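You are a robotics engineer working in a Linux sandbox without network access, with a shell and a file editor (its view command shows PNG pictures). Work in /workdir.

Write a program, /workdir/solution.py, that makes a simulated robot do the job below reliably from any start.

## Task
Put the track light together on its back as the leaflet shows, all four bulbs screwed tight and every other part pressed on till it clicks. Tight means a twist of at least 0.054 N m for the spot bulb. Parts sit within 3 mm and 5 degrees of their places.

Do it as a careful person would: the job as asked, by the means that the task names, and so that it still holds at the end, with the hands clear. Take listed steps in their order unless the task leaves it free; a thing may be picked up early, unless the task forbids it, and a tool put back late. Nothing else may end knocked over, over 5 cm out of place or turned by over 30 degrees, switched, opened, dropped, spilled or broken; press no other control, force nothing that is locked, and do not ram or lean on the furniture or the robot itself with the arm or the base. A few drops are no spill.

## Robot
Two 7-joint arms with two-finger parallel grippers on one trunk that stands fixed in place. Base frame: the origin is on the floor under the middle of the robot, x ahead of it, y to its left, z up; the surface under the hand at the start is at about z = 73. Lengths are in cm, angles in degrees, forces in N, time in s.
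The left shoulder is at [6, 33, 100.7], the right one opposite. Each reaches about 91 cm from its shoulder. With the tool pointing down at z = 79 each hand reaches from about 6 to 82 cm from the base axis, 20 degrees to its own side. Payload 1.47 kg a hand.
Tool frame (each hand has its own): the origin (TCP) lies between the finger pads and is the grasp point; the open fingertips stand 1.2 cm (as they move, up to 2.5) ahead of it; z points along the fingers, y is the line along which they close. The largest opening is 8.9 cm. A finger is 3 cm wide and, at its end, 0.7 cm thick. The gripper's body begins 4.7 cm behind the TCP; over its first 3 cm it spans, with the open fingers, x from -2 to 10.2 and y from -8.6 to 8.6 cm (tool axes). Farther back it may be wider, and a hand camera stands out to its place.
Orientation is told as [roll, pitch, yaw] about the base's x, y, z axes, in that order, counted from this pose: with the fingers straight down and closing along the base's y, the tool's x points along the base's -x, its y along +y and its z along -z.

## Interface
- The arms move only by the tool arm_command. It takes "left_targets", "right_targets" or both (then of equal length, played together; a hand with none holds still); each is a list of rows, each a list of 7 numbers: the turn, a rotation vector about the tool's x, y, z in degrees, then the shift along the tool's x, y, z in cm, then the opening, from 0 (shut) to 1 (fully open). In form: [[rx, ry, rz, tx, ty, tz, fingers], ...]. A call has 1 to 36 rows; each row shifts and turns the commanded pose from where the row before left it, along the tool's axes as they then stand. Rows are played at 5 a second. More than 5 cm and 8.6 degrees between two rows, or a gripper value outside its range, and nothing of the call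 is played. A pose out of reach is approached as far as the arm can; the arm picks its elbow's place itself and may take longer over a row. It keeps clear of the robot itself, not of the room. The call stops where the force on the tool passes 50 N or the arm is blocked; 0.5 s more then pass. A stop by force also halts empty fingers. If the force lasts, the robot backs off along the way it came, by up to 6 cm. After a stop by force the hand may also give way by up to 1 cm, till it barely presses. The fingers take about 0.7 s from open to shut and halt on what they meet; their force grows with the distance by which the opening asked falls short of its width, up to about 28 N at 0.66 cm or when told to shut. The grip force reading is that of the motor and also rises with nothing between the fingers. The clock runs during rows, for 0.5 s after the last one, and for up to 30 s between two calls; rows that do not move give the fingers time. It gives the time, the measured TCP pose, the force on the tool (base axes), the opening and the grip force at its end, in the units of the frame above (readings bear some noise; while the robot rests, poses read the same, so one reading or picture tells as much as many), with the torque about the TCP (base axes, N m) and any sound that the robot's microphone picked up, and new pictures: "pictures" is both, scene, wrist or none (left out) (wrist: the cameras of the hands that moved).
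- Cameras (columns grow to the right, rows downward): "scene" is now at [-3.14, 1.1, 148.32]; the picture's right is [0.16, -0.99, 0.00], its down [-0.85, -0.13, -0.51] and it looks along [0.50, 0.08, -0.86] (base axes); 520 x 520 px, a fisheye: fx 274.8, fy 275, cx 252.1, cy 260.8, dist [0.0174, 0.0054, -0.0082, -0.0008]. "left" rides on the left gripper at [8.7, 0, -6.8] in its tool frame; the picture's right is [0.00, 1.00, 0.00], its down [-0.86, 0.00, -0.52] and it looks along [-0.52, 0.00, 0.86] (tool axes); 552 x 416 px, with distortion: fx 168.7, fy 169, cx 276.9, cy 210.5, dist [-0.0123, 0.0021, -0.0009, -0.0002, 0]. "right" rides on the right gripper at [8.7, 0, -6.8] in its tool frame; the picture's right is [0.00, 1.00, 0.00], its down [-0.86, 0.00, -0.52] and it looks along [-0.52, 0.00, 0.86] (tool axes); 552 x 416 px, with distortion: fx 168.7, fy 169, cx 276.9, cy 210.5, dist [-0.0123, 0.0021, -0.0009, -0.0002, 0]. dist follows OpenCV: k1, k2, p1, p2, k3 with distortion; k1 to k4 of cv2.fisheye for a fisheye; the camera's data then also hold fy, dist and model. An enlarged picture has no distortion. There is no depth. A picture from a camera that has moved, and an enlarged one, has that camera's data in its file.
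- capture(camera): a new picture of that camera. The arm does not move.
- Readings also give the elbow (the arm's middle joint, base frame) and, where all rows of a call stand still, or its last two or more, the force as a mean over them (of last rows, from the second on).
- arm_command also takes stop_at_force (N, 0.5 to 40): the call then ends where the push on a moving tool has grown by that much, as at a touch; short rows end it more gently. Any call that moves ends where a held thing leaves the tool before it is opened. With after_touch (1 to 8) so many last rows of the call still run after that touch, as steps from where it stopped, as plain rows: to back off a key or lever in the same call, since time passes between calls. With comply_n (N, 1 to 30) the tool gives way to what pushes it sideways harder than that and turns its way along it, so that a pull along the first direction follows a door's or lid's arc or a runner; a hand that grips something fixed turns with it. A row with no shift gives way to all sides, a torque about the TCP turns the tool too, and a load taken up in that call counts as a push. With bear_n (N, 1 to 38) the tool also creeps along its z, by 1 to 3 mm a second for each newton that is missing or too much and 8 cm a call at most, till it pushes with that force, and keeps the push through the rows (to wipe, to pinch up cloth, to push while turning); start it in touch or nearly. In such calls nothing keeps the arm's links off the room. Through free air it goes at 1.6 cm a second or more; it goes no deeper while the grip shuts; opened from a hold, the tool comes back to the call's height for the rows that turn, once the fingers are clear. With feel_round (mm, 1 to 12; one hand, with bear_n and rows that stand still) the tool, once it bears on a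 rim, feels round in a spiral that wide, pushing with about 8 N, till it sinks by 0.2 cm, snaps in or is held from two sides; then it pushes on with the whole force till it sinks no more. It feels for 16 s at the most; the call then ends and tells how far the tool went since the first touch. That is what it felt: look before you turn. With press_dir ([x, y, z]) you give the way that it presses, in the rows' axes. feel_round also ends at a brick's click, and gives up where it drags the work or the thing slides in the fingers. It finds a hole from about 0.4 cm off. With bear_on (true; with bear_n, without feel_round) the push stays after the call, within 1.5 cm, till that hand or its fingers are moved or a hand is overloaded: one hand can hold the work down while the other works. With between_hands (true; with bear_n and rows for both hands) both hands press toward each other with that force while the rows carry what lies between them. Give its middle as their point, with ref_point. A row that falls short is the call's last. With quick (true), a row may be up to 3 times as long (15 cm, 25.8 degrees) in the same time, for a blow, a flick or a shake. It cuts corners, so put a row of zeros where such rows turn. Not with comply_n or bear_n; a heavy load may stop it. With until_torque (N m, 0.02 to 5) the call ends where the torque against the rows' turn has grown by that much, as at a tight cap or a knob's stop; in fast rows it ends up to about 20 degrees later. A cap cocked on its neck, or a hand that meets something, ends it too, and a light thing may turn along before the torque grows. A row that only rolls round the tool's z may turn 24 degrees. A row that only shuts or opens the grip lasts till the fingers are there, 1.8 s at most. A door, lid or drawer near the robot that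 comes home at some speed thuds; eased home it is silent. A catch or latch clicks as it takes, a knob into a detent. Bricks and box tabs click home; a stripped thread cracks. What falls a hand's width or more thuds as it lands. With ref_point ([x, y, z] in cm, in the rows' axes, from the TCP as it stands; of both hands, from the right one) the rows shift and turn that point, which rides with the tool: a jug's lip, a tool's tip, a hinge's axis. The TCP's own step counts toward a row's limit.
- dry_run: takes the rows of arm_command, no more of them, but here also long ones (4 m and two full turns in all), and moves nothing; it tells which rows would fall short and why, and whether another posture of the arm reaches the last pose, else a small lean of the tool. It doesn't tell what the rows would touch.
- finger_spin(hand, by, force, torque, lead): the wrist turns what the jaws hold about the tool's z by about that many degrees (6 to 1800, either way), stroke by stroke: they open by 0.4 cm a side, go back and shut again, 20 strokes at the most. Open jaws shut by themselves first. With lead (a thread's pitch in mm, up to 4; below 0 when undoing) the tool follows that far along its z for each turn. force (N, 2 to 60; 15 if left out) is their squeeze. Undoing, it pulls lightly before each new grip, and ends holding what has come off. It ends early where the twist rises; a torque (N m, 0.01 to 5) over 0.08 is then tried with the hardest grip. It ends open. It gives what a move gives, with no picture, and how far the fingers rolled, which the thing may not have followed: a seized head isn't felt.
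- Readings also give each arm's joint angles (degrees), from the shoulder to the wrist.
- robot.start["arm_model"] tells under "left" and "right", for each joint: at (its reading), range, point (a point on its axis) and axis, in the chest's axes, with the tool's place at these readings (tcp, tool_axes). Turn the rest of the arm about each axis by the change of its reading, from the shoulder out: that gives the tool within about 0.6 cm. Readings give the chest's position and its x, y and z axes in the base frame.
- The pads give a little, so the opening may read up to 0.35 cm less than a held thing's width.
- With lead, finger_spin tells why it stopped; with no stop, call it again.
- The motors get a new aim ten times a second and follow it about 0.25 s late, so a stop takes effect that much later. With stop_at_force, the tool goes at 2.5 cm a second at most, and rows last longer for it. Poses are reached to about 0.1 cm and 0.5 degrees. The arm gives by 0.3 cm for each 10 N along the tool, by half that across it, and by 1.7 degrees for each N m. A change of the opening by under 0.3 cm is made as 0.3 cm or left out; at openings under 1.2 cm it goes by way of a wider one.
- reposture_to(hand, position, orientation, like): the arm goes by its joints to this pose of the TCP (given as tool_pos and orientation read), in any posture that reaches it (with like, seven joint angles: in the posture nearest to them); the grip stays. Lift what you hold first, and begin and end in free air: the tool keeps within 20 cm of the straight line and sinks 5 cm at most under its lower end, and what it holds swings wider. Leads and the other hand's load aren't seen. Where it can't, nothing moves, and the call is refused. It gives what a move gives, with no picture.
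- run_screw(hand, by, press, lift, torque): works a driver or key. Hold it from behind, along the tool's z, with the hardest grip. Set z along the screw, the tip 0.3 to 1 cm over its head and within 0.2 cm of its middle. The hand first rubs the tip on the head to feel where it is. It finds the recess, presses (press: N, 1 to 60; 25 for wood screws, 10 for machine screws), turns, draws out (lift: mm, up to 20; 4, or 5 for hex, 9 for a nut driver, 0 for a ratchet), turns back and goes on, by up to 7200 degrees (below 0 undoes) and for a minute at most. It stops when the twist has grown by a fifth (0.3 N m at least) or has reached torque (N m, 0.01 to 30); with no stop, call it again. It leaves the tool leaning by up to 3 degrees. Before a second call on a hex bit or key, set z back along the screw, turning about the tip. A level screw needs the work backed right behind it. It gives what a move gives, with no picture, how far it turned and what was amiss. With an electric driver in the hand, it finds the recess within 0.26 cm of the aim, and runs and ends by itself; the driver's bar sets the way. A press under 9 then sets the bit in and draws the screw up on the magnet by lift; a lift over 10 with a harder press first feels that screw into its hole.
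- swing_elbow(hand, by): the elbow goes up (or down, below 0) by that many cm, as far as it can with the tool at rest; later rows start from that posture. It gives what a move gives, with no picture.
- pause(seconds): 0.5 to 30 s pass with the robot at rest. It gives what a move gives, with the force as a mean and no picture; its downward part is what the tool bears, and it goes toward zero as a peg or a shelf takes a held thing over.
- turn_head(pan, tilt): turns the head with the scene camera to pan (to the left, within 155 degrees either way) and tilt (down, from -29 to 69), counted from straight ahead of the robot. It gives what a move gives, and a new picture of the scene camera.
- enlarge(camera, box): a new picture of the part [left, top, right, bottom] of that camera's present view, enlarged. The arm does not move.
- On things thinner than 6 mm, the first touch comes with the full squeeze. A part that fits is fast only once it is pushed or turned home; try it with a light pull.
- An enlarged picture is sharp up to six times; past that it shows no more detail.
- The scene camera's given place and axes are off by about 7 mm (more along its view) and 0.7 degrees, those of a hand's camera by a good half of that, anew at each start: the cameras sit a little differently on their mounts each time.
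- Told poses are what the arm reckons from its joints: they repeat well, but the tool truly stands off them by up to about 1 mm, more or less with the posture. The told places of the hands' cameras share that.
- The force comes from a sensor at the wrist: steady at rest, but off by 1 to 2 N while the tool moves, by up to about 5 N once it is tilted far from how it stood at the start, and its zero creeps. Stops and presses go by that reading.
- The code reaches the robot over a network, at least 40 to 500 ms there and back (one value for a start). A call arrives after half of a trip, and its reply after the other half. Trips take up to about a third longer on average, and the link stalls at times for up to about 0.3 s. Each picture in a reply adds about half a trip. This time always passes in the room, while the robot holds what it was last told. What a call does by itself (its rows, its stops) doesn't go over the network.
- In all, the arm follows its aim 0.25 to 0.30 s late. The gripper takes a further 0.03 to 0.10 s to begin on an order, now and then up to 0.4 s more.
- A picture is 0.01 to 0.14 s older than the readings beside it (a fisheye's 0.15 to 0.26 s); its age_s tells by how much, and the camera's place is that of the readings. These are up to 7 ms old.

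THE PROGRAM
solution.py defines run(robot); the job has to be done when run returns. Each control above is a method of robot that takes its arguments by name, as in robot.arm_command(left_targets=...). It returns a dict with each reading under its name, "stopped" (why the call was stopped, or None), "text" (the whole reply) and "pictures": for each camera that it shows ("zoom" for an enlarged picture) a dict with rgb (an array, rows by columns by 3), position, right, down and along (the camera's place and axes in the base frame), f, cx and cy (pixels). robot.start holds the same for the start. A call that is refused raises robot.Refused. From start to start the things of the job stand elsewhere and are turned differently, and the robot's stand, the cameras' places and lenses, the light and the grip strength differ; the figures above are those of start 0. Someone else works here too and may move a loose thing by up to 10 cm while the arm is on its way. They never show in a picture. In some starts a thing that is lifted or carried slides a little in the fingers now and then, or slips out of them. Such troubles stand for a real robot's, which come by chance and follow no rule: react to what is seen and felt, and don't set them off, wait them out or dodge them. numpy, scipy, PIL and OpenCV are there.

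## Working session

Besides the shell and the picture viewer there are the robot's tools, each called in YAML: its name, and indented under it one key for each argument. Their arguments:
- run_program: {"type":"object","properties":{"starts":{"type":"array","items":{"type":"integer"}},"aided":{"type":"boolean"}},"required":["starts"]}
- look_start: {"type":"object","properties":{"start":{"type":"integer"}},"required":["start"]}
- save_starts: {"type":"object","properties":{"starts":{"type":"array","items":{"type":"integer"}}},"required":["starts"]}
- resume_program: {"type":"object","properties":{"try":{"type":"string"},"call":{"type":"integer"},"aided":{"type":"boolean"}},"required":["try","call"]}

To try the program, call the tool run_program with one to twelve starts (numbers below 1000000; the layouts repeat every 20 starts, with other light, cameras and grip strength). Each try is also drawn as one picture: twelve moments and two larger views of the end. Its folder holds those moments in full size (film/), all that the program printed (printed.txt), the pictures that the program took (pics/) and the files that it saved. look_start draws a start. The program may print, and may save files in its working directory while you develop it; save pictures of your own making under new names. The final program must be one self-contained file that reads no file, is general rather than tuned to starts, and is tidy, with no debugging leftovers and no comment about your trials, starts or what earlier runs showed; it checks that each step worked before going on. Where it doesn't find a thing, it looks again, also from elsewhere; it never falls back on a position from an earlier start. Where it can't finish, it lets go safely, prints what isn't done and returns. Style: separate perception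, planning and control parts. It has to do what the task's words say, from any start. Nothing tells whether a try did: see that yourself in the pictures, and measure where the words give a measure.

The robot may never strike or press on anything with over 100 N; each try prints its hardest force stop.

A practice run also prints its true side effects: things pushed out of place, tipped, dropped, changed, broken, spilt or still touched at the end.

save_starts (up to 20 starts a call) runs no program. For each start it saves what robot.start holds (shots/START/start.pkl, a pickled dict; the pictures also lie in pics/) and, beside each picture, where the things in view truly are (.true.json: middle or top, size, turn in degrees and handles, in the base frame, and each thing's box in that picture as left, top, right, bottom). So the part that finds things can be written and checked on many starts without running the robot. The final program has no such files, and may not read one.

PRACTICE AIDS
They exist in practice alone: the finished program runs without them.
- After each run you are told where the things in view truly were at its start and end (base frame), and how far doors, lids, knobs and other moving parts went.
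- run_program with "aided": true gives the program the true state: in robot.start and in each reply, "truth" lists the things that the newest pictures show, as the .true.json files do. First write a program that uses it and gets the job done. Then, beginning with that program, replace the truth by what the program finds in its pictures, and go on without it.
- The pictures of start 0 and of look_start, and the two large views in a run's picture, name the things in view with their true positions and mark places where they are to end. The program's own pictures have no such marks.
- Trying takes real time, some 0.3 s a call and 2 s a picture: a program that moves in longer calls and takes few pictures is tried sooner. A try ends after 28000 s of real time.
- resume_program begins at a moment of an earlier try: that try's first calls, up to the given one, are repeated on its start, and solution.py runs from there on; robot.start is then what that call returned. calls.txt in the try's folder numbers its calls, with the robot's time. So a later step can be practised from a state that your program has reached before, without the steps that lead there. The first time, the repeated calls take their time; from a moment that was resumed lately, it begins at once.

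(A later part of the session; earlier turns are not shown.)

```bash
cd /workdir && cat src/e_planning.py src/f_control.py
```

```text
# ==================================================================================================
# Planning
# ==================================================================================================

DOWN = np.diag([-1.0, 1.0, -1.0, 1.0])      # the tool's axes with the fingers straight down
FULL_OPENING = 8.89
PALM = 4.7                                  # from the TCP back to the gripper's body
PLAY = 1.6                                  # by how much the open fingers are wider than a part


def tips_ahead(opening):
    """How far the fingertips stand ahead of the TCP; they swing out as the fingers shut."""
    return np.sqrt(5.5 ** 2 - (3.55 - (FULL_OPENING - opening) / 2) ** 2) - 3.0


def gripper_shape(opening):
    tips = tips_ahead(opening)
    return Shape([Block(4.2, 12, -9, -PALM, spacing=9)]
                 + [Block(3, 1.4, -PALM, tips, y=side * (opening / 2 + 0.72), spacing=9)
                    for side in (-1, 1)])


def pointing_down(x, y, z, yaw):
    return upright(x, y, z, yaw) @ DOWN


def at_height(pose, z):
    return shift(z=z - pose[2, 3]) @ pose


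def reach_left(side, tool):
    """By how many cm the arm on that side (1 left, -1 right) could reach past the tool pose."""
    flange = carry(tool, [0, 0, -24.7]) - [6, 33 * side, 100.7]
    along = flange @ tool[:3, 2]
    across = np.linalg.norm(flange - along * tool[:3, 2])
    return 64.8 - np.hypot(along, across - 7.6)


@dataclass(eq=False)
class Part:
    kind: Kind
    pose: np.ndarray
    place: float = None         # where along the track it is fast, once it is

    @property
    def corners(self):
        length, width, height = self.kind.size
        return carry(self.pose, list(product((-length / 2, length / 2), (-width / 2, width / 2),
                                             (0, height))))

    @property
    def top(self):
        return self.corners[:, 2].max()

    def distance(self, points):
        """How far the points lie outside of its footprint."""
        local = carry(turn(z=-yaw_of(self.pose)), points - self.pose[:3, 3])[..., :2]
        if self.kind.round:
            return np.linalg.norm(local, axis=-1) - self.kind.radius
        out = np.abs(local) - np.array(self.kind.size[:2]) / 2
        return np.linalg.norm(np.maximum(out, 0), axis=-1) + np.minimum(out.max(axis=-1), 0)


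@dataclass
class Scene:
    """What is known of the work: the mat's height, the track, and the parts."""
    mat: float = None
    track: Part = None
    parts: list = field(default_factory=list)

    def things(self, but=None):
        return [thing for thing in [self.track] + self.parts if thing not in (None, but)]

    def loose(self, kind):
        return [part for part in self.parts if part.kind is kind and part.place is None]

    def fitted(self, kind, place):
        if kind is TRACK:
            return self.track
        return next((p for p in self.parts if p.kind is kind and p.place == place), None)

    def missing(self, kind):
        return len(kind.places) - sum(part.kind is kind for part in self.parts)

    def taken(self, part):
        """Whether something else is known to stand where the part seems to."""
        room = min(part.kind.size[:2]) / 2 - 0.5
        return any(thing.distance(part.pose[:3, 3]) < room for thing in self.things(part))

    def blockers(self, point, but=None):
        return [(thing.kind.shape, thing.pose) for thing in self.parts
                if thing is not but and thing.distance(point) < 8]

    def home(self, kind, place):
        """The pose of a part that is home at the place, going by the part that takes it."""
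        base = self.fitted(GOES_ON[kind], place)
        x, y, z = carry(base.pose, [place if base is self.track else 0, 0, 0])
        return upright(x, y, z + kind.rise - base.kind.rise, yaw_of(self.track.pose))

    def travel_height(self, start, end, below, but=None):
        """The TCP's height for going from start to end, with fingers or load `below` under it."""
        line = np.linspace(start[:3, 3], end[:3, 3], 40)
        height = self.mat + 4.5 + below
        for thing in self.things(but):
            # A loose part may have been shifted since it was last seen.
            distance = thing.distance(line).min() - 10 * (thing.place is None and thing is not self.track)
            if distance < 6:
                height = max(height, thing.top + 1.5 + below)
            elif distance < 13:
                height = max(height, thing.top + 1.5 - PALM)
        return height


def working_yaw(side, yaw):
    """Of the two tool yaws that close across something, the one with the camera toward the middle."""
    return 90 * side + wrap(yaw - 90 * side, 180)


def finger_room(scene, part, tool, opening):
    """How far the open fingers at the tool pose stay from all other things."""
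    outside = opening / 2 + 0.9
    points = carry(tool, [(x, side * (outside + flare), tips_ahead(opening) - up)
                          for x, side in product((-1.5, 0, 1.5), (-1, 1))
                          for up, flare in ((0, -0.8), (0, 0), (2, 0.6), (4, 1.8))])
    return min(np.maximum(thing.distance(points), points[:, 2] - thing.top).min()
               for thing in scene.things(part))


def plan_grip(scene, side, part):
    """The tool pose in which to take a standing part."""
    kind, (x, y, z) = part.kind, part.pose[:3, 3]
    z += kind.tips + tips_ahead(kind.size[1])
    if not kind.round:
        return pointing_down(x, y, z, working_yaw(side, yaw_of(part.pose)))
    yaw = working_yaw(side, yaw_of(scene.track.pose))
    grips = [pointing_down(x, y, z, yaw - side * extra) for extra in (0, 20, -20, 40, -40, 65, 90)]
    return max(grips, key=lambda grip: min(finger_room(scene, part, grip, kind.size[1] + PLAY), 0.5))


def plan_next(scene, kind, places, last_side):
    """The (side, part, place) to do next: an arm reaches both, outer places first, short ways."""
    options = []
    for side, part, place in product((1, -1), scene.loose(kind), places):
        home = scene.home(kind, place)
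        tools = [pointing_down(*pose[:3, 3] + (kind.tips + 6) * UP, 0) for pose in (part.pose, home)]
        spare = min(reach_left(side, tool) for tool in tools)
        if spare > 0:
            cost = (gap(part.pose, home) - 2 * abs(place) - 0.5 * side * home[1, 3]
                    - min(spare, 8) + 60 * (side != last_side)
                    + 100 * (side * home[1, 3] < -6))
            options.append((cost, side, part, place))
    return min(options, key=lambda option: option[0])[1:] if options else None


def parking_pose(side):
    return pointing_down(43, 30 * side, 105, 90 * side)


def survey_poses(side):
    return [pointing_down(57, y * side, 102, 90 * side) for y in (18, 36)]


def calibration_poses(side, point):
    """Tool poses that see the point from far and near, and turned about each axis."""
    poses = []
    for yaw, roll, pitch, seen_at in ((0, 0, 0, (3, 0, 19)), (0, 0, 0, (7, 0, 8)),
                                      (0, 20, 0, (2, 0, 10)), (70, 0, 0, (2, 0, 8)),
                                      (0, -20, 0, (2, 0, 10)), (-50, 0, 0, (2, 0, 8)),
                                      (0, 0, 20, (2, 0, 10)), (0, 0, -20, (2, 0, 10))):
        poses.append(pointing_down(*point, side * (90 + yaw)) @ turn(roll, pitch)
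                     @ inverse(shift(*seen_at)))
    return poses


# ==================================================================================================
# Control
# ==================================================================================================

class Trouble(Exception):
    """A step didn't work out; the part is looked for anew and tried again."""


class Slipped(Trouble):
    """The part has left the fingers."""


class Arm:
    """One arm with its gripper and camera.  `aim` is where its tool rests when nothing pushes it."""
    POSTURE = [11, -5, 0, 110, 0, 75, -79]      # elbow up and in the shoulder's plane
    MOST_ROWS = 36

    def __init__(self, robot, name):
        self.robot, self.name = robot, name
        self.side = 1 if name == "left" else -1
        self.reply = robot.start
        self.aim = self.pose
        self.opening = FULL_OPENING
        self.clicked = False
        self.lens = robot.start["pictures"][name]
        self.camera_in_tool = inverse(self.pose) @ told_place(self.lens)
        self.mount = np.eye(4)

    # Readings

    def read(self, what):
        return np.array(self.reply[f"{self.name}_{what}"], float)

    @property
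    def pose(self):
        pose = shift(*self.read("tool_pos"))
        pose[:3, :3] = Rotation.from_euler("xyz", self.read("orientation"), degrees=True).as_matrix()
        return pose @ DOWN

    @property
    def width(self):
        return float(self.read("gripper_width"))

    def note(self, reply):
        """Takes in a reply, and tells why its call was stopped."""
        self.reply = reply
        self.clicked |= any(line.startswith("heard") and ("snap" in line or "click" in line)
                            for line in reply["text"].splitlines())
        return reply["stopped"] or ""

    def view(self, box, blockers=()):
        picture = self.robot.enlarge(camera=self.name, box=[int(v) for v in box])["pictures"]["zoom"]
        view = View(picture, self.mount, blockers)
        view.blockers.append((gripper_shape(self.width), self.tool_in(view)))
        return view

    def view_of(self, points, margin, blockers=()):
        """An enlarged view that holds the points, with a margin in cm round them."""
        around = np.asarray(points)[:, None] + margin * np.vstack([np.eye(3), -np.eye(3)])
        pixels = project(self.lens, self.pose @ self.camera_in_tool @ self.mount, around.reshape(-1, 3))
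        whole = np.array(self.lens["rgb"].shape[1::-1]) - 1.0
        size = whole * np.clip((np.ptp(pixels, axis=0) / whole).max(), 1 / 6, 1)
        corner = np.clip((pixels.min(axis=0) + pixels.max(axis=0) - size) / 2, 0, whole - size)
        return self.view(np.r_[corner, corner + size], blockers)

    def tool_in(self, view):
        """The tool's pose when the view was taken."""
        return view.told @ inverse(self.camera_in_tool)

    # Free moves

    def still(self, count, opening=None):
        opening = self.opening if opening is None else opening
        return [[0.0] * 6 + [float(np.clip(opening / FULL_OPENING, 0, 1))]] * count

    def rows_between(self, start, goal, step):
        """Rows along the straight line, half as long at both ends."""
        rotation = rotation_vector(inverse(start) @ goal)
        way = goal[:3, 3] - start[:3, 3]
        count = np.ceil(max(np.linalg.norm(way) / step, np.linalg.norm(rotation) / 8.4, 1e-3))
        shares = np.ones(1) if count == 1 else np.r_[0.5, np.ones(int(count) - 1), 0.5] / count
        rows = []
        for share in shares:
            rows.append(np.r_[share * rotation, share * way @ start[:3, :3]].tolist() + self.still(1)[0][6:])
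            start = start @ turn(*share * rotation)
        return rows

    def play(self, rows, **options):
        """Plays the rows, and tells why they were stopped."""
        for first in range(0, len(rows), self.MOST_ROWS):
            stopped = self.note(self.robot.arm_command(
                **{f"{self.name}_targets": rows[first:first + self.MOST_ROWS]}, **options))
            if stopped:
                self.aim = self.pose
                if "left the tool" in stopped:
                    raise Slipped("it slipped out of the fingers")
                return stopped
        return ""

    def move(self, *goals, step=4.5, rest=2):
        """Goes through the poses in straight lines, and comes to rest at the last."""
        rows, start = [], self.aim
        for goal in goals:
            if goal is goals[-1] or not np.allclose(start, goal, atol=0.05):
                rows += self.still(bool(rows)) + self.rows_between(start, goal, step)
                start = goal
        stopped = self.play(rows + self.still(rest))
        self.aim = self.pose
        if stopped:
            raise Trouble(stopped)

    def move_exactly(self, goal, step=2.5):
        for _ in range(4):
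            self.move(goal, step=step)
            if gap(self.pose, goal) < 0.025 and np.abs(rotation_vector(inverse(goal) @ self.pose)).max() < 0.3:
                return
        if gap(self.pose, goal) > 0.5:
            raise Trouble("the arm doesn't get there")

    def reposture(self, goal):
        angles = Rotation.from_matrix((goal @ DOWN)[:3, :3]).as_euler("xyz", degrees=True)
        self.note(self.robot.reposture_to(hand=self.name, position=goal[:3, 3].tolist(),
                                          orientation=angles.tolist(), like=self.POSTURE))
        self.aim = self.pose

    # Fingers

    def open(self, opening):
        self.opening = min(opening, FULL_OPENING)
        self.play(self.still(3))
        self.aim = self.pose

    def shut_on(self, width):
        """Shuts slowly, so that the part is centred before it is squeezed."""
        rows = [self.still(1, width + extra)[0] for extra in np.arange(1.0, -0.8, -0.35)]
        self.opening = 0.0
        self.play(rows + self.still(2))

    # Moves in touch

    def advance(self, distance, force, step):
        """Goes along the tool's z till something resists, and tells whether something did."""
        count = max(1, int(np.ceil(distance / step)))
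        row = [0.0] * 5 + [float(distance / count)] + self.still(1)[0][6:]
        stopped = self.play([row] * count + self.still(1), stop_at_force=force)
        self.aim = self.pose
        return bool(stopped)

    def bear(self, force, rows=8, **options):
        """Pushes along the tool's z with that force."""
        self.play(self.still(rows), bear_n=force, **options)
        self.aim = self.pose

    def spin(self, degrees, torque, lead):
        """Turns what stands between the fingers, and tells whether the twist rose to the torque."""
        self.note(self.robot.finger_spin(hand=self.name, by=degrees, force=15, torque=torque, lead=lead))
        self.aim, self.opening = self.pose, self.width
        return "rose" in self.reply["text"]
```

```bash
cd /workdir && cat src/g_job.py dev/debug.py dev/lib.py dev/show.py
```

```text
# ==================================================================================================
# The job
# ==================================================================================================

SURVEY_BOX = (96, 0, 456, 270)      # the part of a hand camera's view that is clear of the gripper
WORK_AREA = (57, 0), (32, 56)       # middle and half size of what the two arms reach
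TIGHT = 0.07                        # N m, with a margin over the twist that is asked for
THREAD_LEAD = 3.4                   # mm


def log(*a):
    pass


class Job:
    def __init__(self, robot):
        self.arms = {1: Arm(robot, "left"), -1: Arm(robot, "right")}
        self.arm = self.arms[1]         # the arm at work; the other one is parked
        self.scene = Scene()
        self.load = None                # the part in the fingers
        self.held = None                # its pose in the tool's frame

    # Getting about

    def below(self):
        """How far the fingers or their load reach under the TCP."""
        return tips_ahead(2) if self.load is None else self.held[2, 3]

    def travel(self, goal, stay_up=False):
        """Goes up, over everything on the way, and down to the goal."""
        arm = self.arm
        z = self.scene.travel_height(arm.aim, goal, self.below(), self.load)
        over_goal = at_height(goal, max(z, goal[2, 3]))
        arm.move(at_height(arm.aim, max(z, arm.aim[2, 3])), over_goal, *[] if stay_up else [goal],
                 step=4.5 if self.load is None else 3.5)

    def park(self):
        arm = self.arm
        arm.opening = FULL_OPENING if arm.opening == 0 else arm.opening
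        self.travel(parking_pose(arm.side))
        if abs(arm.read("joint angles")[2]) > 15:
            arm.reposture(parking_pose(arm.side))

    def use(self, side):
        if self.arm.side != side:
            self.park()
            self.arm = self.arms[side]

    # Looking

    def survey(self):
        """Calibrates both cameras, and finds the track and the parts."""
        for arm in self.arms[-1], self.arms[1]:
            arm.reposture(parking_pose(arm.side))
        views, heights = [], []
        for arm in self.arms[-1], self.arms[1]:
            self.arm, own = arm, []
            for pose in survey_poses(arm.side):
                arm.move(pose)
                own.append(arm.view(SURVEY_BOX))
            heights.append(self.calibrate(own))
            views += [View(view.picture, arm.mount, view.blockers) for view in own]
            arm.move(parking_pose(arm.side))
        self.scene.mat = float(np.mean(heights))
        track = find_upright(TRACK, views, self.scene.mat, *WORK_AREA)[0]
        log("track", track)
        if track.match < LEAST_MATCH:
            raise Trouble("the track wasn't found")
        self.scene.track = Part(TRACK, track.pose)
        self.add_parts(views, *WORK_AREA)

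    def add_parts(self, views, middle, half):
        """Adds to the scene the missing parts that the views show, the plainest ones last."""
        for kind in HOLDER, SHADE, BULB, COVER, ADAPTER, CONNECTOR, STOP:
            if self.scene.missing(kind):
                for fit in find_upright(kind, views, self.scene.mat, middle, half, len(kind.places) + 3):
                    part = Part(kind, fit.pose)
                    if fit.match > 0.35 and self.scene.missing(kind) and not self.scene.taken(part):
                        self.scene.parts.append(part)
                        log("found", kind.name, fit)

    def calibrate(self, views):
        """Finds how the camera sits by looking at one bulb from all round; gives the mat's height."""
        arm = self.arm
        bulb = best_of(find_upright(BULB, [view], z, (50, 26 * arm.side), (14, 14), z_slack=1.5)[0]
                       for view, z in product(views, (72, 73.5, 75, 76.5, 78)))
        log("calibration bulb", bulb)
        face = carry(bulb.pose, BULB.face * UP)
        sightings = []
        for number in range(8):
            arm.move(calibration_poses(arm.side, face)[number])
            view = arm.view_of([face], 3.8)
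            fit = best_of(find_upright(BULB, [view], face[2] - BULB.face + dz, face, (2, 2), z_slack=1.0)[0]
                          for dz in ((0, -1, 1) if number < 3 else (0,)))
            if fit.match > LEAST_MATCH:
                sightings.append((view.told, carry(inverse(view.pose) @ fit.pose, BULB.face * UP)))
                arm.mount, face, miss = solve_mount(sightings)
            log("sighting", fit, face, miss)
        log("mount", arm.mount[:3, 3], rotation_vector(arm.mount))
        arm.move(at_height(arm.aim, face[2] + 16), rest=0)
        return face[2] - BULB.face

    def search(self, kind, near):
        """Looks for missing parts from above, round a place first and then all over the mat."""
        spots = [near[:3, 3]] + sorted(([57, y, 0] for y in (-30, -10, 10, 30)),
                                       key=lambda spot: abs(spot[1] - near[1, 3]))
        for x, y, _ in spots:
            self.use(self.arm.side if self.arm.side * y > -8 else -self.arm.side)
            side = self.arm.side
            self.travel(pointing_down(min(x, 62), y + 4 * side, self.scene.mat + 24, 90 * side))
            self.add_parts([self.arm.view(SURVEY_BOX)], (x, y), (18, 18))
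            if not self.scene.missing(kind):
                return

    def look_at(self, part, margin):
        return self.arm.view_of(part.corners, margin, self.scene.blockers(part.pose[:3, 3], part))

    def measure_load(self):
        """Sees anew how the part sits between the fingers."""
        arm, part = self.arm, self.load
        part.pose = arm.pose @ self.held
        view = arm.view_of(part.corners, 0.3)
        tool = arm.tool_in(view)
        fit = refine_held(part.kind, tool @ self.held, view)
        log("held", fit, "change", inverse(tool @ self.held) @ fit.pose)
        if fit.match < LEAST_MATCH:
            raise Trouble("it doesn't sit right in the fingers")
        self.held, part.pose = inverse(tool) @ fit.pose, fit.pose

    def measure_base(self, kind, place):
        """Sees anew where the part stands that takes this one."""
        base = self.scene.fitted(GOES_ON[kind], place)
        point = np.array([place if base.kind is TRACK else 0, 0, base.kind.face])
        view = self.arm.view_of([carry(base.pose, point)], 4.2, self.scene.blockers(carry(base.pose, point), base))
        fit = refine_standing(base.kind, base.pose, view, point)
        log("base", base.kind.name, fit, "change", carry(fit.pose, point) - carry(base.pose, point))
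        if fit.match < LEAST_MATCH:
            raise Trouble(f"the {base.kind.name} isn't seen where it should be")
        base.pose = fit.pose

    # Taking a part

    def take(self, part):
        arm, kind, scene = self.arm, part.kind, self.scene
        width = kind.size[1]
        arm.opening = width + PLAY
        for _ in range(3):
            grip = plan_grip(scene, arm.side, part)
            above = at_height(grip, part.top + 1.2 + tips_ahead(arm.opening))
            self.travel(above) if gap(arm.aim, above) > 1 else arm.move(above)
            fit = find_upright(kind, [self.look_at(part, 1.0)], scene.mat, part.pose[:2, 3], (2, 2))[0]
            log("above", fit)
            if fit.match < LEAST_MATCH:
                scene.parts.remove(part)
                raise Trouble("it isn't where it was")
            moved, part.pose = gap(fit.pose, part.pose), fit.pose
            if moved > 0.7:
                continue
            grip = plan_grip(scene, arm.side, part)
            arm.move(at_height(grip, above[2, 3]), rest=0)
            if arm.advance(arm.aim[2, 3] - grip[2, 3], 10, 0.5):
                log("touched on the way down")
                arm.move(above)
                continue
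            fit = refine_standing(kind, part.pose, self.look_at(part, 0.3))
            log("between", fit, "tool", arm.pose)
            if fit.match < LEAST_MATCH or gap(fit.pose, arm.pose) > 0.45:
                arm.move(above)
                continue
            part.pose = fit.pose
            arm.shut_on(width)
            log("shut", arm.width)
            if abs(arm.width - width) > 0.35:
                arm.open(width + PLAY)
                arm.move(above)
                continue
            self.load, self.held = part, self.centred(part)
            return
        raise Trouble("it couldn't be gripped")

    def centred(self, part):
        """The part's pose in the tool's frame once the pads have centred and squared it."""
        held = inverse(self.arm.pose) @ part.pose
        held[1, 3] = 0
        if part.kind is not BULB:
            held = held @ turn(z=wrap(yaw_of(self.arm.pose) - yaw_of(part.pose), part.kind.period or 360))
        return held

    # Putting a part on

    def tool_for(self, home):
        """The tool pose that brings the load to its home, with the camera toward the middle."""
        load_yaw = yaw_of(DOWN @ self.held)
        yaw = working_yaw(self.arm.side, yaw_of(home))
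        spin = load_yaw if self.load.kind.round else load_yaw - wrap(load_yaw, 180)
        return upright(*home[:3, 3], yaw + spin) @ inverse(self.held)

    def line_up(self, place):
        """Carries the load to just over where it enters; gives its home."""
        arm, kind, scene = self.arm, self.load.kind, self.scene
        aside = shift(z=kind.entry + 3) @ self.tool_for(scene.home(kind, place)) @ shift(x=-3.5)
        self.travel(aside, stay_up=True)
        self.measure_load()
        self.measure_base(kind, place)
        home = scene.home(kind, place)
        tool = self.tool_for(home)
        arm.move(at_height(tool, arm.aim[2, 3]), shift(z=kind.entry + 1.0) @ tool, step=2.5, rest=1)
        arm.move_exactly(shift(z=kind.entry + 0.5) @ tool)
        return home

    def height_over(self, home):
        return (self.arm.pose @ self.held)[2, 3] - home[2, 3]

    def insert(self, home):
        """Lowers the load into the part that takes it."""
        arm, kind = self.arm, self.load.kind
        if kind.entry > 3:
            arm.advance(self.height_over(home) - 1.5, 6, 0.45)
        arm.advance(self.height_over(home) + 0.3, 6, 0.25)
        log("touch", self.height_over(home), "off", (arm.pose @ self.held - home)[:2, 3])
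        arm.bear(4 if kind is BULB else 10, 5, comply_n=2)
        log("bear", self.height_over(home), "off", (arm.pose @ self.held - home)[:2, 3])
        if self.height_over(home) > kind.catch + 0.15:
            arm.bear(4 if kind is BULB else 12, 5, feel_round=3)
            log("felt", self.height_over(home), "off", (arm.pose @ self.held - home)[:2, 3], arm.reply["text"][-300:])

    def let_go(self):
        arm, part = self.arm, self.load
        part.pose = arm.pose @ self.held
        self.load = None
        arm.open(part.kind.size[1] + PLAY)

    def rise_over(self, part):
        arm = self.arm
        tool = pointing_down(*arm.aim[:2, 3], part.top + 2 + tips_ahead(arm.opening), yaw_of(arm.aim))
        arm.move(tool, step=2.5)

    def inspect(self, part, home):
        """Looks how the part sits, and gives its height over its home."""
        guess = upright(*home[:3, 3], yaw_of(part.pose))
        view = self.look_at(part, 0.5)
        if part.kind is BULB:
            guess = find_upright(BULB, [view], home[2, 3], home[:2, 3], (1, 1), z_slack=0.5)[0].pose
        fit = refine_standing(part.kind, guess, view, tilt=1.0, z_slack=0.5)
        log("inspect", fit, "off", fit.pose[:3, 3] - home[:3, 3])
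        part.pose = fit.pose
        return fit.pose[2, 3] - home[2, 3] if fit.match > LEAST_MATCH else np.inf

    def press_with_tips(self, part, force):
        arm, kind = self.arm, part.kind
        arm.opening = kind.press_span
        face = part.pose[2, 3] + kind.face + tips_ahead(kind.press_span)
        tool = pointing_down(*part.pose[:2, 3], face + 0.6, yaw_of(arm.aim))
        arm.move(at_height(tool, arm.aim[2, 3]))
        arm.move_exactly(tool)
        arm.advance(1.5, 6, 0.25)
        log("tips touch", arm.pose[2, 3] - face)
        arm.bear(force, 10, comply_n=3)
        log("tips pressed", arm.pose[2, 3] - face, arm.clicked)
        arm.move(shift(z=2.5) @ tool, step=1.0, rest=0)

    def press_home(self, home):
        arm, part = self.arm, self.load
        if part.kind is not SHADE:
            arm.bear(25, 10, comply_n=3)
            log("press", self.height_over(home), "off", (arm.pose @ self.held - home)[:2, 3], arm.clicked)
        self.let_go()
        self.rise_over(part)
        over = self.inspect(part, home)
        for force in 26, 30, 34:
            if arm.clicked:
                break
            self.press_with_tips(part, force)
            arm.opening = part.kind.size[1] + PLAY
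            self.rise_over(part)
            over = self.inspect(part, home)
        return arm.clicked and abs(over) < 0.4

    def screw_home(self, home):
        arm, part = self.arm, self.load
        tight = arm.spin(1080, TIGHT, THREAD_LEAD)
        log("spun", self.height_over(home), tight, arm.pose, arm.reply["text"][-150:])
        self.let_go()
        self.rise_over(part)
        return tight and abs(self.inspect(part, home)) < 0.35

    def install(self, part, place):
        self.take(part)
        home = self.line_up(place)
        self.arm.clicked = False
        self.insert(home)
        done = self.screw_home(home) if part.kind is BULB else self.press_home(home)
        part.place = place
        log("DONE" if done else "NOT FAST", part.kind.name, place)

    def recover(self):
        arm = self.arm
        if self.load is not None:
            self.scene.parts.remove(self.load)
            self.load = None
            arm.open(FULL_OPENING)

    def assemble(self, kind):
        scene, troubles = self.scene, 0
        while troubles < 4:
            places = [place for place in kind.places
                      if not scene.fitted(kind, place) and scene.fitted(GOES_ON[kind], place)]
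            if not places:
                return
            if scene.missing(kind):
                self.search(kind, self.arm.aim)
            choice = plan_next(scene, kind, places, self.arm.side)
            if choice is None:
                return
            side, part, place = choice
            log("=====", kind.name, part.pose, place, side)
            try:
                self.use(side)
                self.install(part, place)
            except Trouble as trouble:
                troubles += 1
                print(f"{kind.name}: {trouble}")
                self.recover()


def run(robot):
    job = Job(robot)
    job.survey()
    for kind in LEAFLET_ORDER:
        job.assemble(kind)
    job.park()
    for kind in LEAFLET_ORDER:
        count = sum(not job.scene.fitted(kind, place) for place in kind.places)
        if count:
            print(f"Not done: {count} x {kind.name}")


# ---- dev only ----
import time as _time, traceback as _tb, pickle as _pk
_S = dict(t=0, n=0, f=None, rec=[], last=None, ev=[])
def _fmt(v):
    if isinstance(v, Fit): return _fmt(v.pose) + ' m=%.2f' % v.match
    if isinstance(v, np.ndarray) and v.shape == (4, 4):
        r = rotation_vector(v @ DOWN if v[2, 2] < -0.5 else v)
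        w = v @ DOWN if v[2, 2] < -0.5 else v
        return '<%.2f %.2f %.2f y%.1f t%.1f,%.1f>' % (*v[:3, 3], yaw_of(v), *np.degrees(np.arcsin(np.clip(w[:2, 2], -1, 1))))
    if isinstance(v, np.ndarray): return '[' + ' '.join('%.2f' % x for x in v.ravel()) + ']'
    if isinstance(v, (float, np.floating)): return '%.2f' % v
    return str(v).replace('\n', ' | ')
def log(*a):
    _S['f'].write('%6.1f #%d ' % (_S['t'], _S['n']) + ' '.join(map(_fmt, a)) + '\n'); _S['f'].flush()
class _Proxy:
    def __init__(s, r): s.r = r; s.start = r.start; s.Refused = r.Refused
    def __getattr__(s, name):
        def call(**k):
            rep = getattr(s.r, name)(**k); _S['n'] += 1; _S['t'] = rep.get('t', _S['t'])
            for p in rep.get('pictures', {}).values(): p['n'] = _S['n']
            if name not in ('enlarge', 'capture', 'dry_run'):
                h = k.get('hand') or ('left' if 'left_targets' in k else 'right')
                extra = [l for l in rep['text'].split('\n') if not (l.startswith(('left_', 'right_', 't:', 'chest', 'head', 'stops so')) or 'joints allow' in l)]
                opts = {a: b for a, b in k.items() if 'targets' not in a and a not in ('hand', 'like', 'position', 'orientation')}
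                log('   .', h[0], name[:4], len(k.get(h + '_targets', [])), opts or '', rep[h + '_tool_pos'], rep[h + '_orientation'], 'F', rep[h + '_force'], 'T', rep[h + '_wrist_torque'], 'w', rep[h + '_gripper_width'], 'q', [int(x) for x in rep[h + '_joint angles']], *extra)
                for l in extra:
                    if 'left the tool' in l or 'blocked' in l or ('heard' in l and 'snap' not in l): _S['ev'].append('%.0f:%s' % (_S['t'], l[:70]))
            return rep
        return call
def _wrap(name):
    f = globals()[name]
    def g(kind, a, b, *r, **k):
        out = f(kind, a, b, *r, **k)
        vs = a if isinstance(a, list) else [b]
        _S['rec'].append(dict(fn=name, kind=kind.name, guess=None if isinstance(a, list) else a, args=(b,) + r if isinstance(a, list) else r, kw=k, views=[(v.picture.get('n'), inverse(v.told) @ v.pose, [p for s, p in v.blockers]) for v in vs], out=[(o.pose, o.match) for o in (out if isinstance(out, list) else [out])]))
        return out
    globals()[name] = g
for _n in ('find_upright', 'refine_standing', 'refine_held'): _wrap(_n)
_run = run
def run(robot):
    import builtins
    _S.update(t=0, n=0, f=open('log.txt', 'w'), rec=[], ev=[]); c = _time.process_time()
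    def pr(*a): log('PRINT', *a); builtins.print('%.0f' % _S['t'], *a)
    globals()['print'] = pr
    try: _run(_Proxy(robot))
    except Exception: pr(_tb.format_exc()[-900:])
    _pk.dump(_S['rec'], open('rec.pkl', 'wb'))
    builtins.print('cpu %.0f' % (_time.process_time() - c), _S['ev'])
import pickle,glob,sys,time
for f in sorted(glob.glob('/workdir/src/[a-e]_*.py')): exec(compile(open(f).read(),f,'exec'))
np.set_printoptions(precision=3,suppress=True,linewidth=170)
MOUNTS=pickle.load(open('/workdir/dev/mounts15.pkl','rb'))
def mnt(d): return shift(*d[:3])@turn(*d[3:])
def V15(s,name):
    p=pickle.load(open(f'/workdir/runs/015_start{s}/{name}.pkl','rb')); return View(p,mnt(MOUNTS[s,name[0]]))
def overlay(view,shape,pose,scale=1.0,im=None,col=None):
    if im is None: im=cv2.resize(view.picture['rgb'][:,:,::-1],None,fx=scale,fy=scale,interpolation=cv2.INTER_CUBIC).copy()
    P,T,W=view.outline(shape,pose)
    for (u,v),w in zip(view.project(carry(pose,P)),W):
        cv2.circle(im,(int(((u+.5)*scale-.5)*16),int(((v+.5)*scale-.5)*16)),14,col or ((0,255,0) if w>0.9 else (255,0,255)),-1,cv2.LINE_AA,4)
    return im
def crop(view,im,shape,pose,scale,size=400):
    P,T,W=view.outline(shape,pose); uv=view.project(carry(pose,P))*scale
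    a=np.maximum(uv.min(0)-15,0).astype(int); b=(uv.max(0)+15).astype(int); c=im[a[1]:b[1],a[0]:b[0]]
    k=size/max(c.shape[:2]); return cv2.resize(c,None,fx=k,fy=k,interpolation=cv2.INTER_AREA)
def tile(ims,cols,out):
    H=max(i.shape[0] for i in ims);W=max(i.shape[1] for i in ims); rows=(len(ims)+cols-1)//cols
    o=np.zeros((rows*H,cols*W,3),np.uint8)
    for k,i in enumerate(ims): o[k//cols*H:k//cols*H+i.shape[0],k%cols*W:k%cols*W+i.shape[1]]=i
    cv2.imwrite(out,o)
def desc(p): return np.r_[p[:3,3],yaw_of(p),tilt_of(p)]
import json
KINDS={k.name:k for k in (TRACK,)+LEAFLET_ORDER}
def loadpic(run,n):
    calls=[int(l.split()[0]) for l in open(f'/workdir/runs/{run}/calls.txt') if 'enlarge' in l]
    f=sorted(glob.glob(f'/workdir/runs/{run}/pics/*_zoom.json'),key=lambda f:int(f.split('/')[-1].split('_')[0]))[calls.index(n)]; p=json.load(open(f))
    p={k:(np.array(v) if isinstance(v,list) else v) for k,v in p.items()}; p['rgb']=cv2.imread(f[:-5]+'.png')[:,:,::-1].copy(); return p
def recs(run): return pickle.load(open(f'/workdir/runs/{run}/rec.pkl','rb'))
def recview(run,r,i=0,w=None):
    n,m,bl=r['views'][i]; k=KINDS[r['kind']]
    v=View(loadpic(run,n),m); v.tool=bl[-1]
    v.blockers=[(gripper_shape(w or (k.size[1]+(0 if r['fn']=='refine_held' else 1.6) if k is not TRACK else 3.3)),bl[-1])]
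    return v
def showrecs(items,cols=3,out='/tmp/m.png',size=500):
    ims=[]
    for run,n in items:
        r=max((r for r in recs(run) if r['views'][0][0]==n),key=lambda r:r['out'][0][1]); v=recview(run,r); k=KINDS[r['kind']]
        im=overlay(v,k.shape,r['out'][0][0],1.5); im=cv2.resize(im,(size,size*im.shape[0]//im.shape[1]),interpolation=cv2.INTER_AREA)
        cv2.putText(im,f'{run[-8:]} #{n} {r["fn"]} {r["out"][0][1]:.2f}',(5,15),0,0.5,(0,255,255),1); ims.append(im)
    tile(ims,cols,out)
exec(open('/workdir/dev/lib.py').read())
items=[];run=None
for a in sys.argv[1:]:
    if a.isdigit(): items.append((run,int(a)))
    else: run=a
showrecs(items,3 if len(items)!=4 else 2,size=540 if len(items)!=4 else 700)
```

```bash
cd /workdir && ls runs && grep -v '   \. ' runs/016_start0/log.txt | cut -c1-220 | sed -n 20,120p
```

```text
002_start1
003_start0
004_start0
005_start0
006_start0
007_start0
008_start0
009_start0
010_start0
011_start0
012_start0
013_start0
014_start0
014_start1
014_start2
014_start3
015_start0
015_start14
015_start5
015_start9
016_start0
016_start5
  64.1 #44 mount [0.00 0.10 0.72] [0.22 0.03 0.25]
  67.5 #46 track <66.06 1.76 74.66 y90.0 t-0.0,-0.0> m=0.68
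  67.5 #46 found holder <45.55 16.89 74.72 y0.0 t0.0,-0.0> m=0.86
  67.5 #46 found holder <45.57 7.49 74.70 y-0.0 t0.0,0.0> m=0.86
  67.5 #46 found holder <45.48 -13.43 74.66 y0.0 t0.0,0.0> m=0.85
  67.5 #46 found holder <45.53 -4.03 74.80 y-0.0 t0.0,-0.0> m=0.83
  67.5 #46 found shade <54.49 -31.76 74.66 y0.0 t-0.0,-0.0> m=0.78
  67.5 #46 found shade <54.52 35.19 74.73 y-0.0 t-0.0,0.0> m=0.74
  67.5 #46 found shade <54.52 7.17 74.40 y0.0 t0.0,0.0> m=0.70
  67.5 #46 found shade <54.50 -3.68 74.57 y-0.0 t-0.0,0.0> m=0.65
  67.5 #46 found bulb <45.48 -22.75 74.65 y30.4 t-0.0,-0.0> m=0.64
  67.5 #46 found bulb <45.49 26.20 74.65 y30.0 t0.0,0.0> m=0.58
  67.5 #46 found bulb <45.52 35.18 74.66 y29.3 t-0.0,0.0> m=0.57
  67.5 #46 found bulb <45.41 -31.78 74.56 y29.8 t-0.0,-0.0> m=0.55
  67.5 #46 found cover <63.52 -36.56 74.64 y90.0 t0.0,-0.0> m=0.71
  67.5 #46 found adapter <54.51 -13.25 74.68 y89.8 t-0.0,0.0> m=0.67
  67.5 #46 found adapter <54.53 25.69 74.70 y90.1 t-0.0,-0.0> m=0.65
  67.5 #46 found adapter <54.52 -22.22 74.69 y90.0 t-0.0,-0.0> m=0.63
  67.5 #46 found adapter <54.57 16.70 74.69 y90.2 t-0.0,-0.0> m=0.63
  67.5 #46 found power connector <63.02 39.21 74.67 y90.4 t0.0,0.0> m=0.63
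  67.5 #46 found end stop <70.83 39.19 74.68 y90.1 t0.0,0.0> m=0.54
  67.5 #46 found end stop <70.84 -35.63 74.71 y90.3 t0.0,-0.0> m=0.50
  67.5 #46 ===== end stop <70.83 39.19 74.68 y90.1 t0.0,0.0> 28.70 1
  84.8 #48 above <70.77 39.26 74.70 y90.3 t0.0,-0.0> m=0.89
  87.9 #51 between <70.78 39.31 74.67 y90.4 t0.0,-0.0> m=0.83 tool <70.67 39.29 78.71 y90.2 t0.2,0.0>
  90.8 #52 shut 3.49
  93.6 #54 held <66.15 33.94 84.08 y90.3 t-0.0,-0.3> m=0.89 change <0.04 0.06 -0.07 y0.1 t-0.2,0.0>
  93.6 #55 base track <66.05 1.70 74.75 y90.1 t-0.0,-0.0> m=0.77 change [-0.07 -0.06 0.09]
 103.7 #61 touch 1.01 off [0.03 0.02]
 105.4 #62 bear 1.00 off [0.04 0.02]
 113.8 #63 felt 1.02 off [-0.10 -0.07] went since the first touch: [-0.2, -0.14, 0.03] | chest position: [0.02, 0.0, 100.68] | chest axes: [[1.0, 0.0, 0.0], [0.0, 1.0, 0.0], [0.0, 0.0, 1.0]] | head pan, tilt: [8.9, 59.4]
 116.5 #64 press -0.34 off [-0.29 0.11] True
 120.4 #67 inspect <65.75 30.42 76.05 y90.6 t0.0,-0.0> m=0.79 off [-0.25 0.02 -0.09]
 120.4 #67 DONE end stop 28.70
 120.4 #67 ===== end stop <70.84 -35.63 74.71 y90.3 t0.0,-0.0> -28.70 -1
 128.3 #70 above <70.94 -34.39 74.80 y84.8 t-0.0,0.0> m=0.20
 128.3 #70 PRINT end stop: it isn't where it was
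 131.9 #72 found end stop <70.85 -35.66 74.79 y90.8 t0.0,0.0> m=0.49
 131.9 #72 ===== end stop <70.85 -35.66 74.79 y90.8 t0.0,0.0> -28.70 -1
 135.5 #74 above <70.86 -35.82 74.74 y90.1 t-0.0,0.0> m=0.87
 138.5 #77 between <70.88 -35.84 74.73 y89.9 t-0.0,0.0> m=0.81 tool <70.82 -35.91 78.71 y-89.8 t-0.1,-0.3>
 141.5 #78 shut 3.49
 144.3 #80 held <66.14 -30.52 84.07 y90.2 t0.2,0.9> m=0.85 change <-0.19 -0.09 -0.05 y-0.0 t0.5,0.1>
 144.3 #81 base track <66.02 1.72 74.80 y90.3 t-0.0,-0.0> m=0.75 change [0.05 0.02 0.06]
 154.4 #87 touch 1.20 off [0.07 0.07]
 156.0 #88 bear 1.18 off [0.11 0.07]
 160.7 #89 felt 0.00 off [-0.00 -0.28] e the first touch: [-0.2, -0.24, -1.2] | chest position: [0.01, 0.02, 100.71] | chest axes: [[1.0, 0.0, 0.0001], [0.0, 1.0, 0.0], [-0.0001, 0.0, 1.0]] | head pan, tilt: [8.9, 59.4] 
 163.3 #90 press -0.18 off [0.02 -0.28] True
 167.3 #93 inspect <66.05 -27.07 76.12 y89.9 t0.0,0.0> m=0.77 off [-0.10 -0.09 -0.08]
 167.3 #93 DONE end stop -28.70
 167.3 #93 ===== power connector <63.02 39.21 74.67 y90.4 t0.0,0.0> 0.00 1
 176.4 #97 above <62.98 39.27 74.70 y90.3 t-0.0,0.0> m=0.80
 179.5 #100 between <62.97 39.26 74.69 y90.1 t0.0,0.0> m=0.80 tool <63.07 39.19 78.68 y90.6 t-0.1,0.3>
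 182.5 #101 shut 3.20
 186.7 #103 held <65.90 5.30 84.08 y90.5 t0.2,-0.2> m=0.77 change <0.05 0.06 -0.01 y0.3 t-0.1,-0.0>
 186.7 #104 base track <65.93 1.66 74.73 y90.2 t-0.0,-0.0> m=0.79 change [-0.09 -0.06 -0.08]
 197.2 #110 touch 1.09 off [0.03 -0.01]
 198.8 #111 bear 1.04 off [-0.02 0.06]
 201.5 #112 press -0.05 off [-0.09 0.16] True
 205.4 #115 inspect <65.92 1.77 76.11 y90.3 t-0.0,-0.1> m=0.82 off [-0.01 0.10 -0.02]
 205.4 #115 DONE power connector 0.00
 205.4 #115 ===== cover <63.52 -36.56 74.64 y90.0 t0.0,-0.0> 0.00 -1
 213.6 #118 above <63.57 -36.63 74.74 y89.9 t0.0,-0.0> m=0.80
 217.4 #121 between <63.55 -36.65 74.69 y89.9 t0.0,-0.0> m=0.74 tool <63.56 -36.70 79.10 y-90.4 t-0.0,-0.1>
 220.5 #122 shut 5.62
 224.8 #124 held <65.78 -1.63 84.07 y90.8 t-0.0,-0.2> m=0.73 change <-0.08 -0.07 0.03 y0.3 t-0.4,0.0>
 224.8 #125 base power connector <65.98 1.70 76.13 y90.1 t-0.0,-0.1> m=0.86 change [0.06 -0.07 0.02]
 236.3 #131 touch 0.15 off [0.09 -0.09]
 238.0 #132 bear 0.11 off [0.12 -0.09]
 240.6 #133 press -0.02 off [0.09 -0.17] True
 244.6 #136 inspect <66.01 1.66 75.53 y90.3 t0.0,-0.3> m=0.76 off [0.03 -0.04 -0.00]
 244.6 #136 DONE cover 0.00
 244.6 #136 ===== adapter <54.52 -22.22 74.69 y90.0 t-0.0,-0.0> -22.50 -1
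 248.6 #138 above <54.57 -21.35 74.78 y90.0 t0.0,-0.0> m=0.29
 248.6 #138 PRINT adapter: it isn't where it was
 251.8 #140 found adapter <54.53 -22.22 74.74 y89.9 t0.0,0.0> m=0.75
 251.8 #140 ===== adapter <54.53 -22.22 74.74 y89.9 t0.0,0.0> -22.50 -1
 255.0 #142 above <54.56 -21.35 74.78 y90.0 t0.0,0.0> m=0.29
 255.0 #142 PRINT adapter: it isn't where it was
 258.3 #144 found adapter <54.51 -22.16 74.77 y90.0 t0.0,-0.0> m=0.70
 258.3 #144 ===== adapter <54.51 -22.16 74.77 y90.0 t0.0,-0.0> -22.50 -1
 261.7 #146 above <54.58 -21.30 74.78 y90.0 t0.0,-0.0> m=0.30
 261.7 #146 PRINT adapter: it isn't where it was
 264.9 #148 found adapter <54.52 -22.29 74.59 y89.9 t-0.0,0.0> m=0.73
 264.9 #148 ===== adapter <54.52 -22.29 74.59 y89.9 t-0.0,0.0> -22.50 -1
 268.5 #150 above <54.58 -21.37 74.77 y90.0 t0.0,-0.0> m=0.29
 268.5 #150 PRINT adapter: it isn't where it was
 272.4 #151 PRINT Not done: 4 x adapter
 272.4 #151 PRINT Not done: 4 x holder
 272.4 #151 PRINT Not done: 4 x bulb
 272.4 #151 PRINT Not done: 4 x shade
```

View /workdir/start0/pics/000_scene.png

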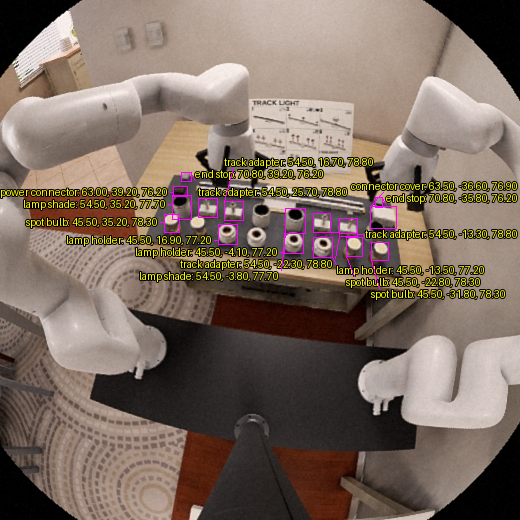

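```bash
cd /workdir && awk '$1>=84 && $1<=121' runs/016_start0/log.txt | cut -c1-260
```

```text
  84.8 #47    . l arm_ 15  [70.86, 39.34, 80.96] [-0.3, 0.0, 90.2] F [-0.3, -0.1, -0.1] T [0.01, -0.04, 0.0] w 5.08 q [-13, 45, 11, 77, -9, 57, -90]
  84.8 #48 above <70.77 39.26 74.70 y90.3 t0.0,-0.0> m=0.89
  85.9 #49    . l arm_ 1  [70.77, 39.3, 80.91] [0.2, 0.0, 90.2] F [-0.4, -0.3, 0.4] T [0.04, -0.07, 0.0] w 5.08 q [-13, 45, 11, 77, -9, 58, -90]
  87.9 #50    . l arm_ 6 {'stop_at_force': 10} [70.67, 39.29, 78.71] [0.2, 0.0, 90.2] F [0.2, -0.2, 0.2] T [0.03, 0.03, 0.01] w 5.08 q [-13, 47, 10, 77, -9, 55, -90]
  87.9 #51 between <70.78 39.31 74.67 y90.4 t0.0,-0.0> m=0.83 tool <70.67 39.29 78.71 y90.2 t0.2,0.0>
  90.8 #52    . l arm_ 8  [70.69, 39.29, 78.71] [0.2, 0.0, 90.2] F [0.5, -0.2, 0.5] T [0.02, 0.08, 0.01] w 3.49 q [-13, 47, 10, 77, -9, 55, -90]
  90.8 #52 shut 3.49
  93.6 #53    . l arm_ 11  [66.18, 33.93, 88.18] [0.2, 0.0, 90.2] F [-0.6, -0.6, 0.2] T [0.09, -0.09, 0.0] w 3.49 q [-11, 30, 13, 90, -7, 60, -85]
  93.6 #54 held <66.15 33.94 84.08 y90.3 t-0.0,-0.3> m=0.89 change <0.04 0.06 -0.07 y0.1 t-0.2,0.0>
  93.6 #55 base track <66.05 1.70 74.75 y90.1 t-0.0,-0.0> m=0.77 change [-0.07 -0.06 0.09]
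  96.9 #56    . l arm_ 9  [66.03, 30.38, 82.65] [0.2, 0.0, 90.2] F [-0.3, -0.3, 0.2] T [0.04, -0.04, 0.0] w 3.49 q [-8, 34, 13, 93, -9, 53, -81]
  98.1 #57    . l arm_ 3  [66.12, 30.28, 82.2] [0.2, 0.4, 89.8] F [-0.1, -0.2, 0.3] T [0.03, -0.02, 0.0] w 3.49 q [-8, 35, 13, 93, -9, 52, -82]
  99.4 #58    . l arm_ 3  [66.12, 30.41, 82.19] [0.2, 0.4, 89.8] F [0.0, -0.2, 0.3] T [0.02, -0.01, 0.0] w 3.49 q [-8, 35, 13, 93, -9, 52, -82]
 100.6 #59    . l arm_ 3  [66.03, 30.37, 82.12] [0.3, -0.1, 90.3] F [-0.2, -0.3, 0.4] T [0.04, -0.04, 0.0] w 3.49 q [-8, 35, 13, 93, -9, 52, -81]
 101.9 #60    . l arm_ 3  [66.04, 30.3, 82.11] [0.2, 0.4, 89.8] F [-0.1, -0.4, -0.1] T [0.05, -0.03, 0.0] w 3.49 q [-8, 35, 13, 93, -9, 52, -82]
 103.7 #61    . l arm_ 10 {'stop_at_force': 6} [66.1, 30.38, 81.27] [0.2, 0.4, 89.8] F [-0.1, 0.2, 0.8] T [0.04, -0.01, 0.0] w 3.49 q [-8, 36, 13, 93, -9, 51, -82] stopped in row 6 (left hand): the force on the tool changed by as much as was asked; the command
 103.7 #61 touch 1.01 off [0.03 0.02]
 105.4 #62    . l arm_ 5 {'bear_n': 10, 'comply_n': 2} [66.09, 30.38, 81.26] [-0.2, 0.4, 89.8] F [-1.6, 0.7, 8.4] T [0.07, 0.01, 0.02] w 3.49 q [-8, 35, 13, 94, -9, 50, -81]
 105.4 #62 bear 1.00 off [0.04 0.02]
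 113.8 #63    . l arm_ 5 {'bear_n': 12, 'feel_round': 3} [65.89, 30.26, 81.28] [-1.0, -0.1, 90.1] F [1.0, 0.6, 1.3] T [0.04, -0.03, -0.01] w 3.49 q [-8, 34, 13, 95, -10, 49, -80] the left tool went since the first touch: [-0.2, -0.14, 0.03] stopped in row 5 (l
 113.8 #63 felt 1.02 off [-0.10 -0.07] went since the first touch: [-0.2, -0.14, 0.03] | chest position: [0.02, 0.0, 100.68] | chest axes: [[1.0, 0.0, 0.0], [0.0, 1.0, 0.0], [0.0, 0.0, 1.0]] | head pan, tilt: [8.9, 59.4] | stopped in row 5 (left hand): it sank
 116.5 #64    . l arm_ 10 {'bear_n': 25, 'comply_n': 3} [65.74, 30.46, 79.92] [-0.4, 0.2, 90.2] F [-8.4, 1.9, 25.4] T [0.06, 0.25, -0.01] w 3.49 q [-8, 36, 13, 95, -10, 48, -81] heard: snap
 116.5 #64 press -0.34 off [-0.29 0.11] True
 118.8 #65    . l arm_ 3  [65.74, 30.46, 79.93] [-0.4, 0.2, 90.2] F [-0.2, -0.2, 0.3] T [0.02, -0.04, 0.01] w 5.08 q [-8, 36, 13, 96, -10, 48, -81]
 120.4 #66    . l arm_ 5  [65.46, 30.47, 81.31] [0.3, 0.3, 90.2] F [-0.2, -0.1, -0.5] T [0.01, -0.04, 0.0] w 5.08 q [-9, 34, 13, 95, -9, 51, -81]
 120.4 #67 inspect <65.75 30.42 76.05 y90.6 t0.0,-0.0> m=0.79 off [-0.25 0.02 -0.09]
 120.4 #67 DONE end stop 28.70
 120.4 #67 ===== end stop <70.84 -35.63 74.71 y90.3 t0.0,-0.0> -28.70 -1
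```

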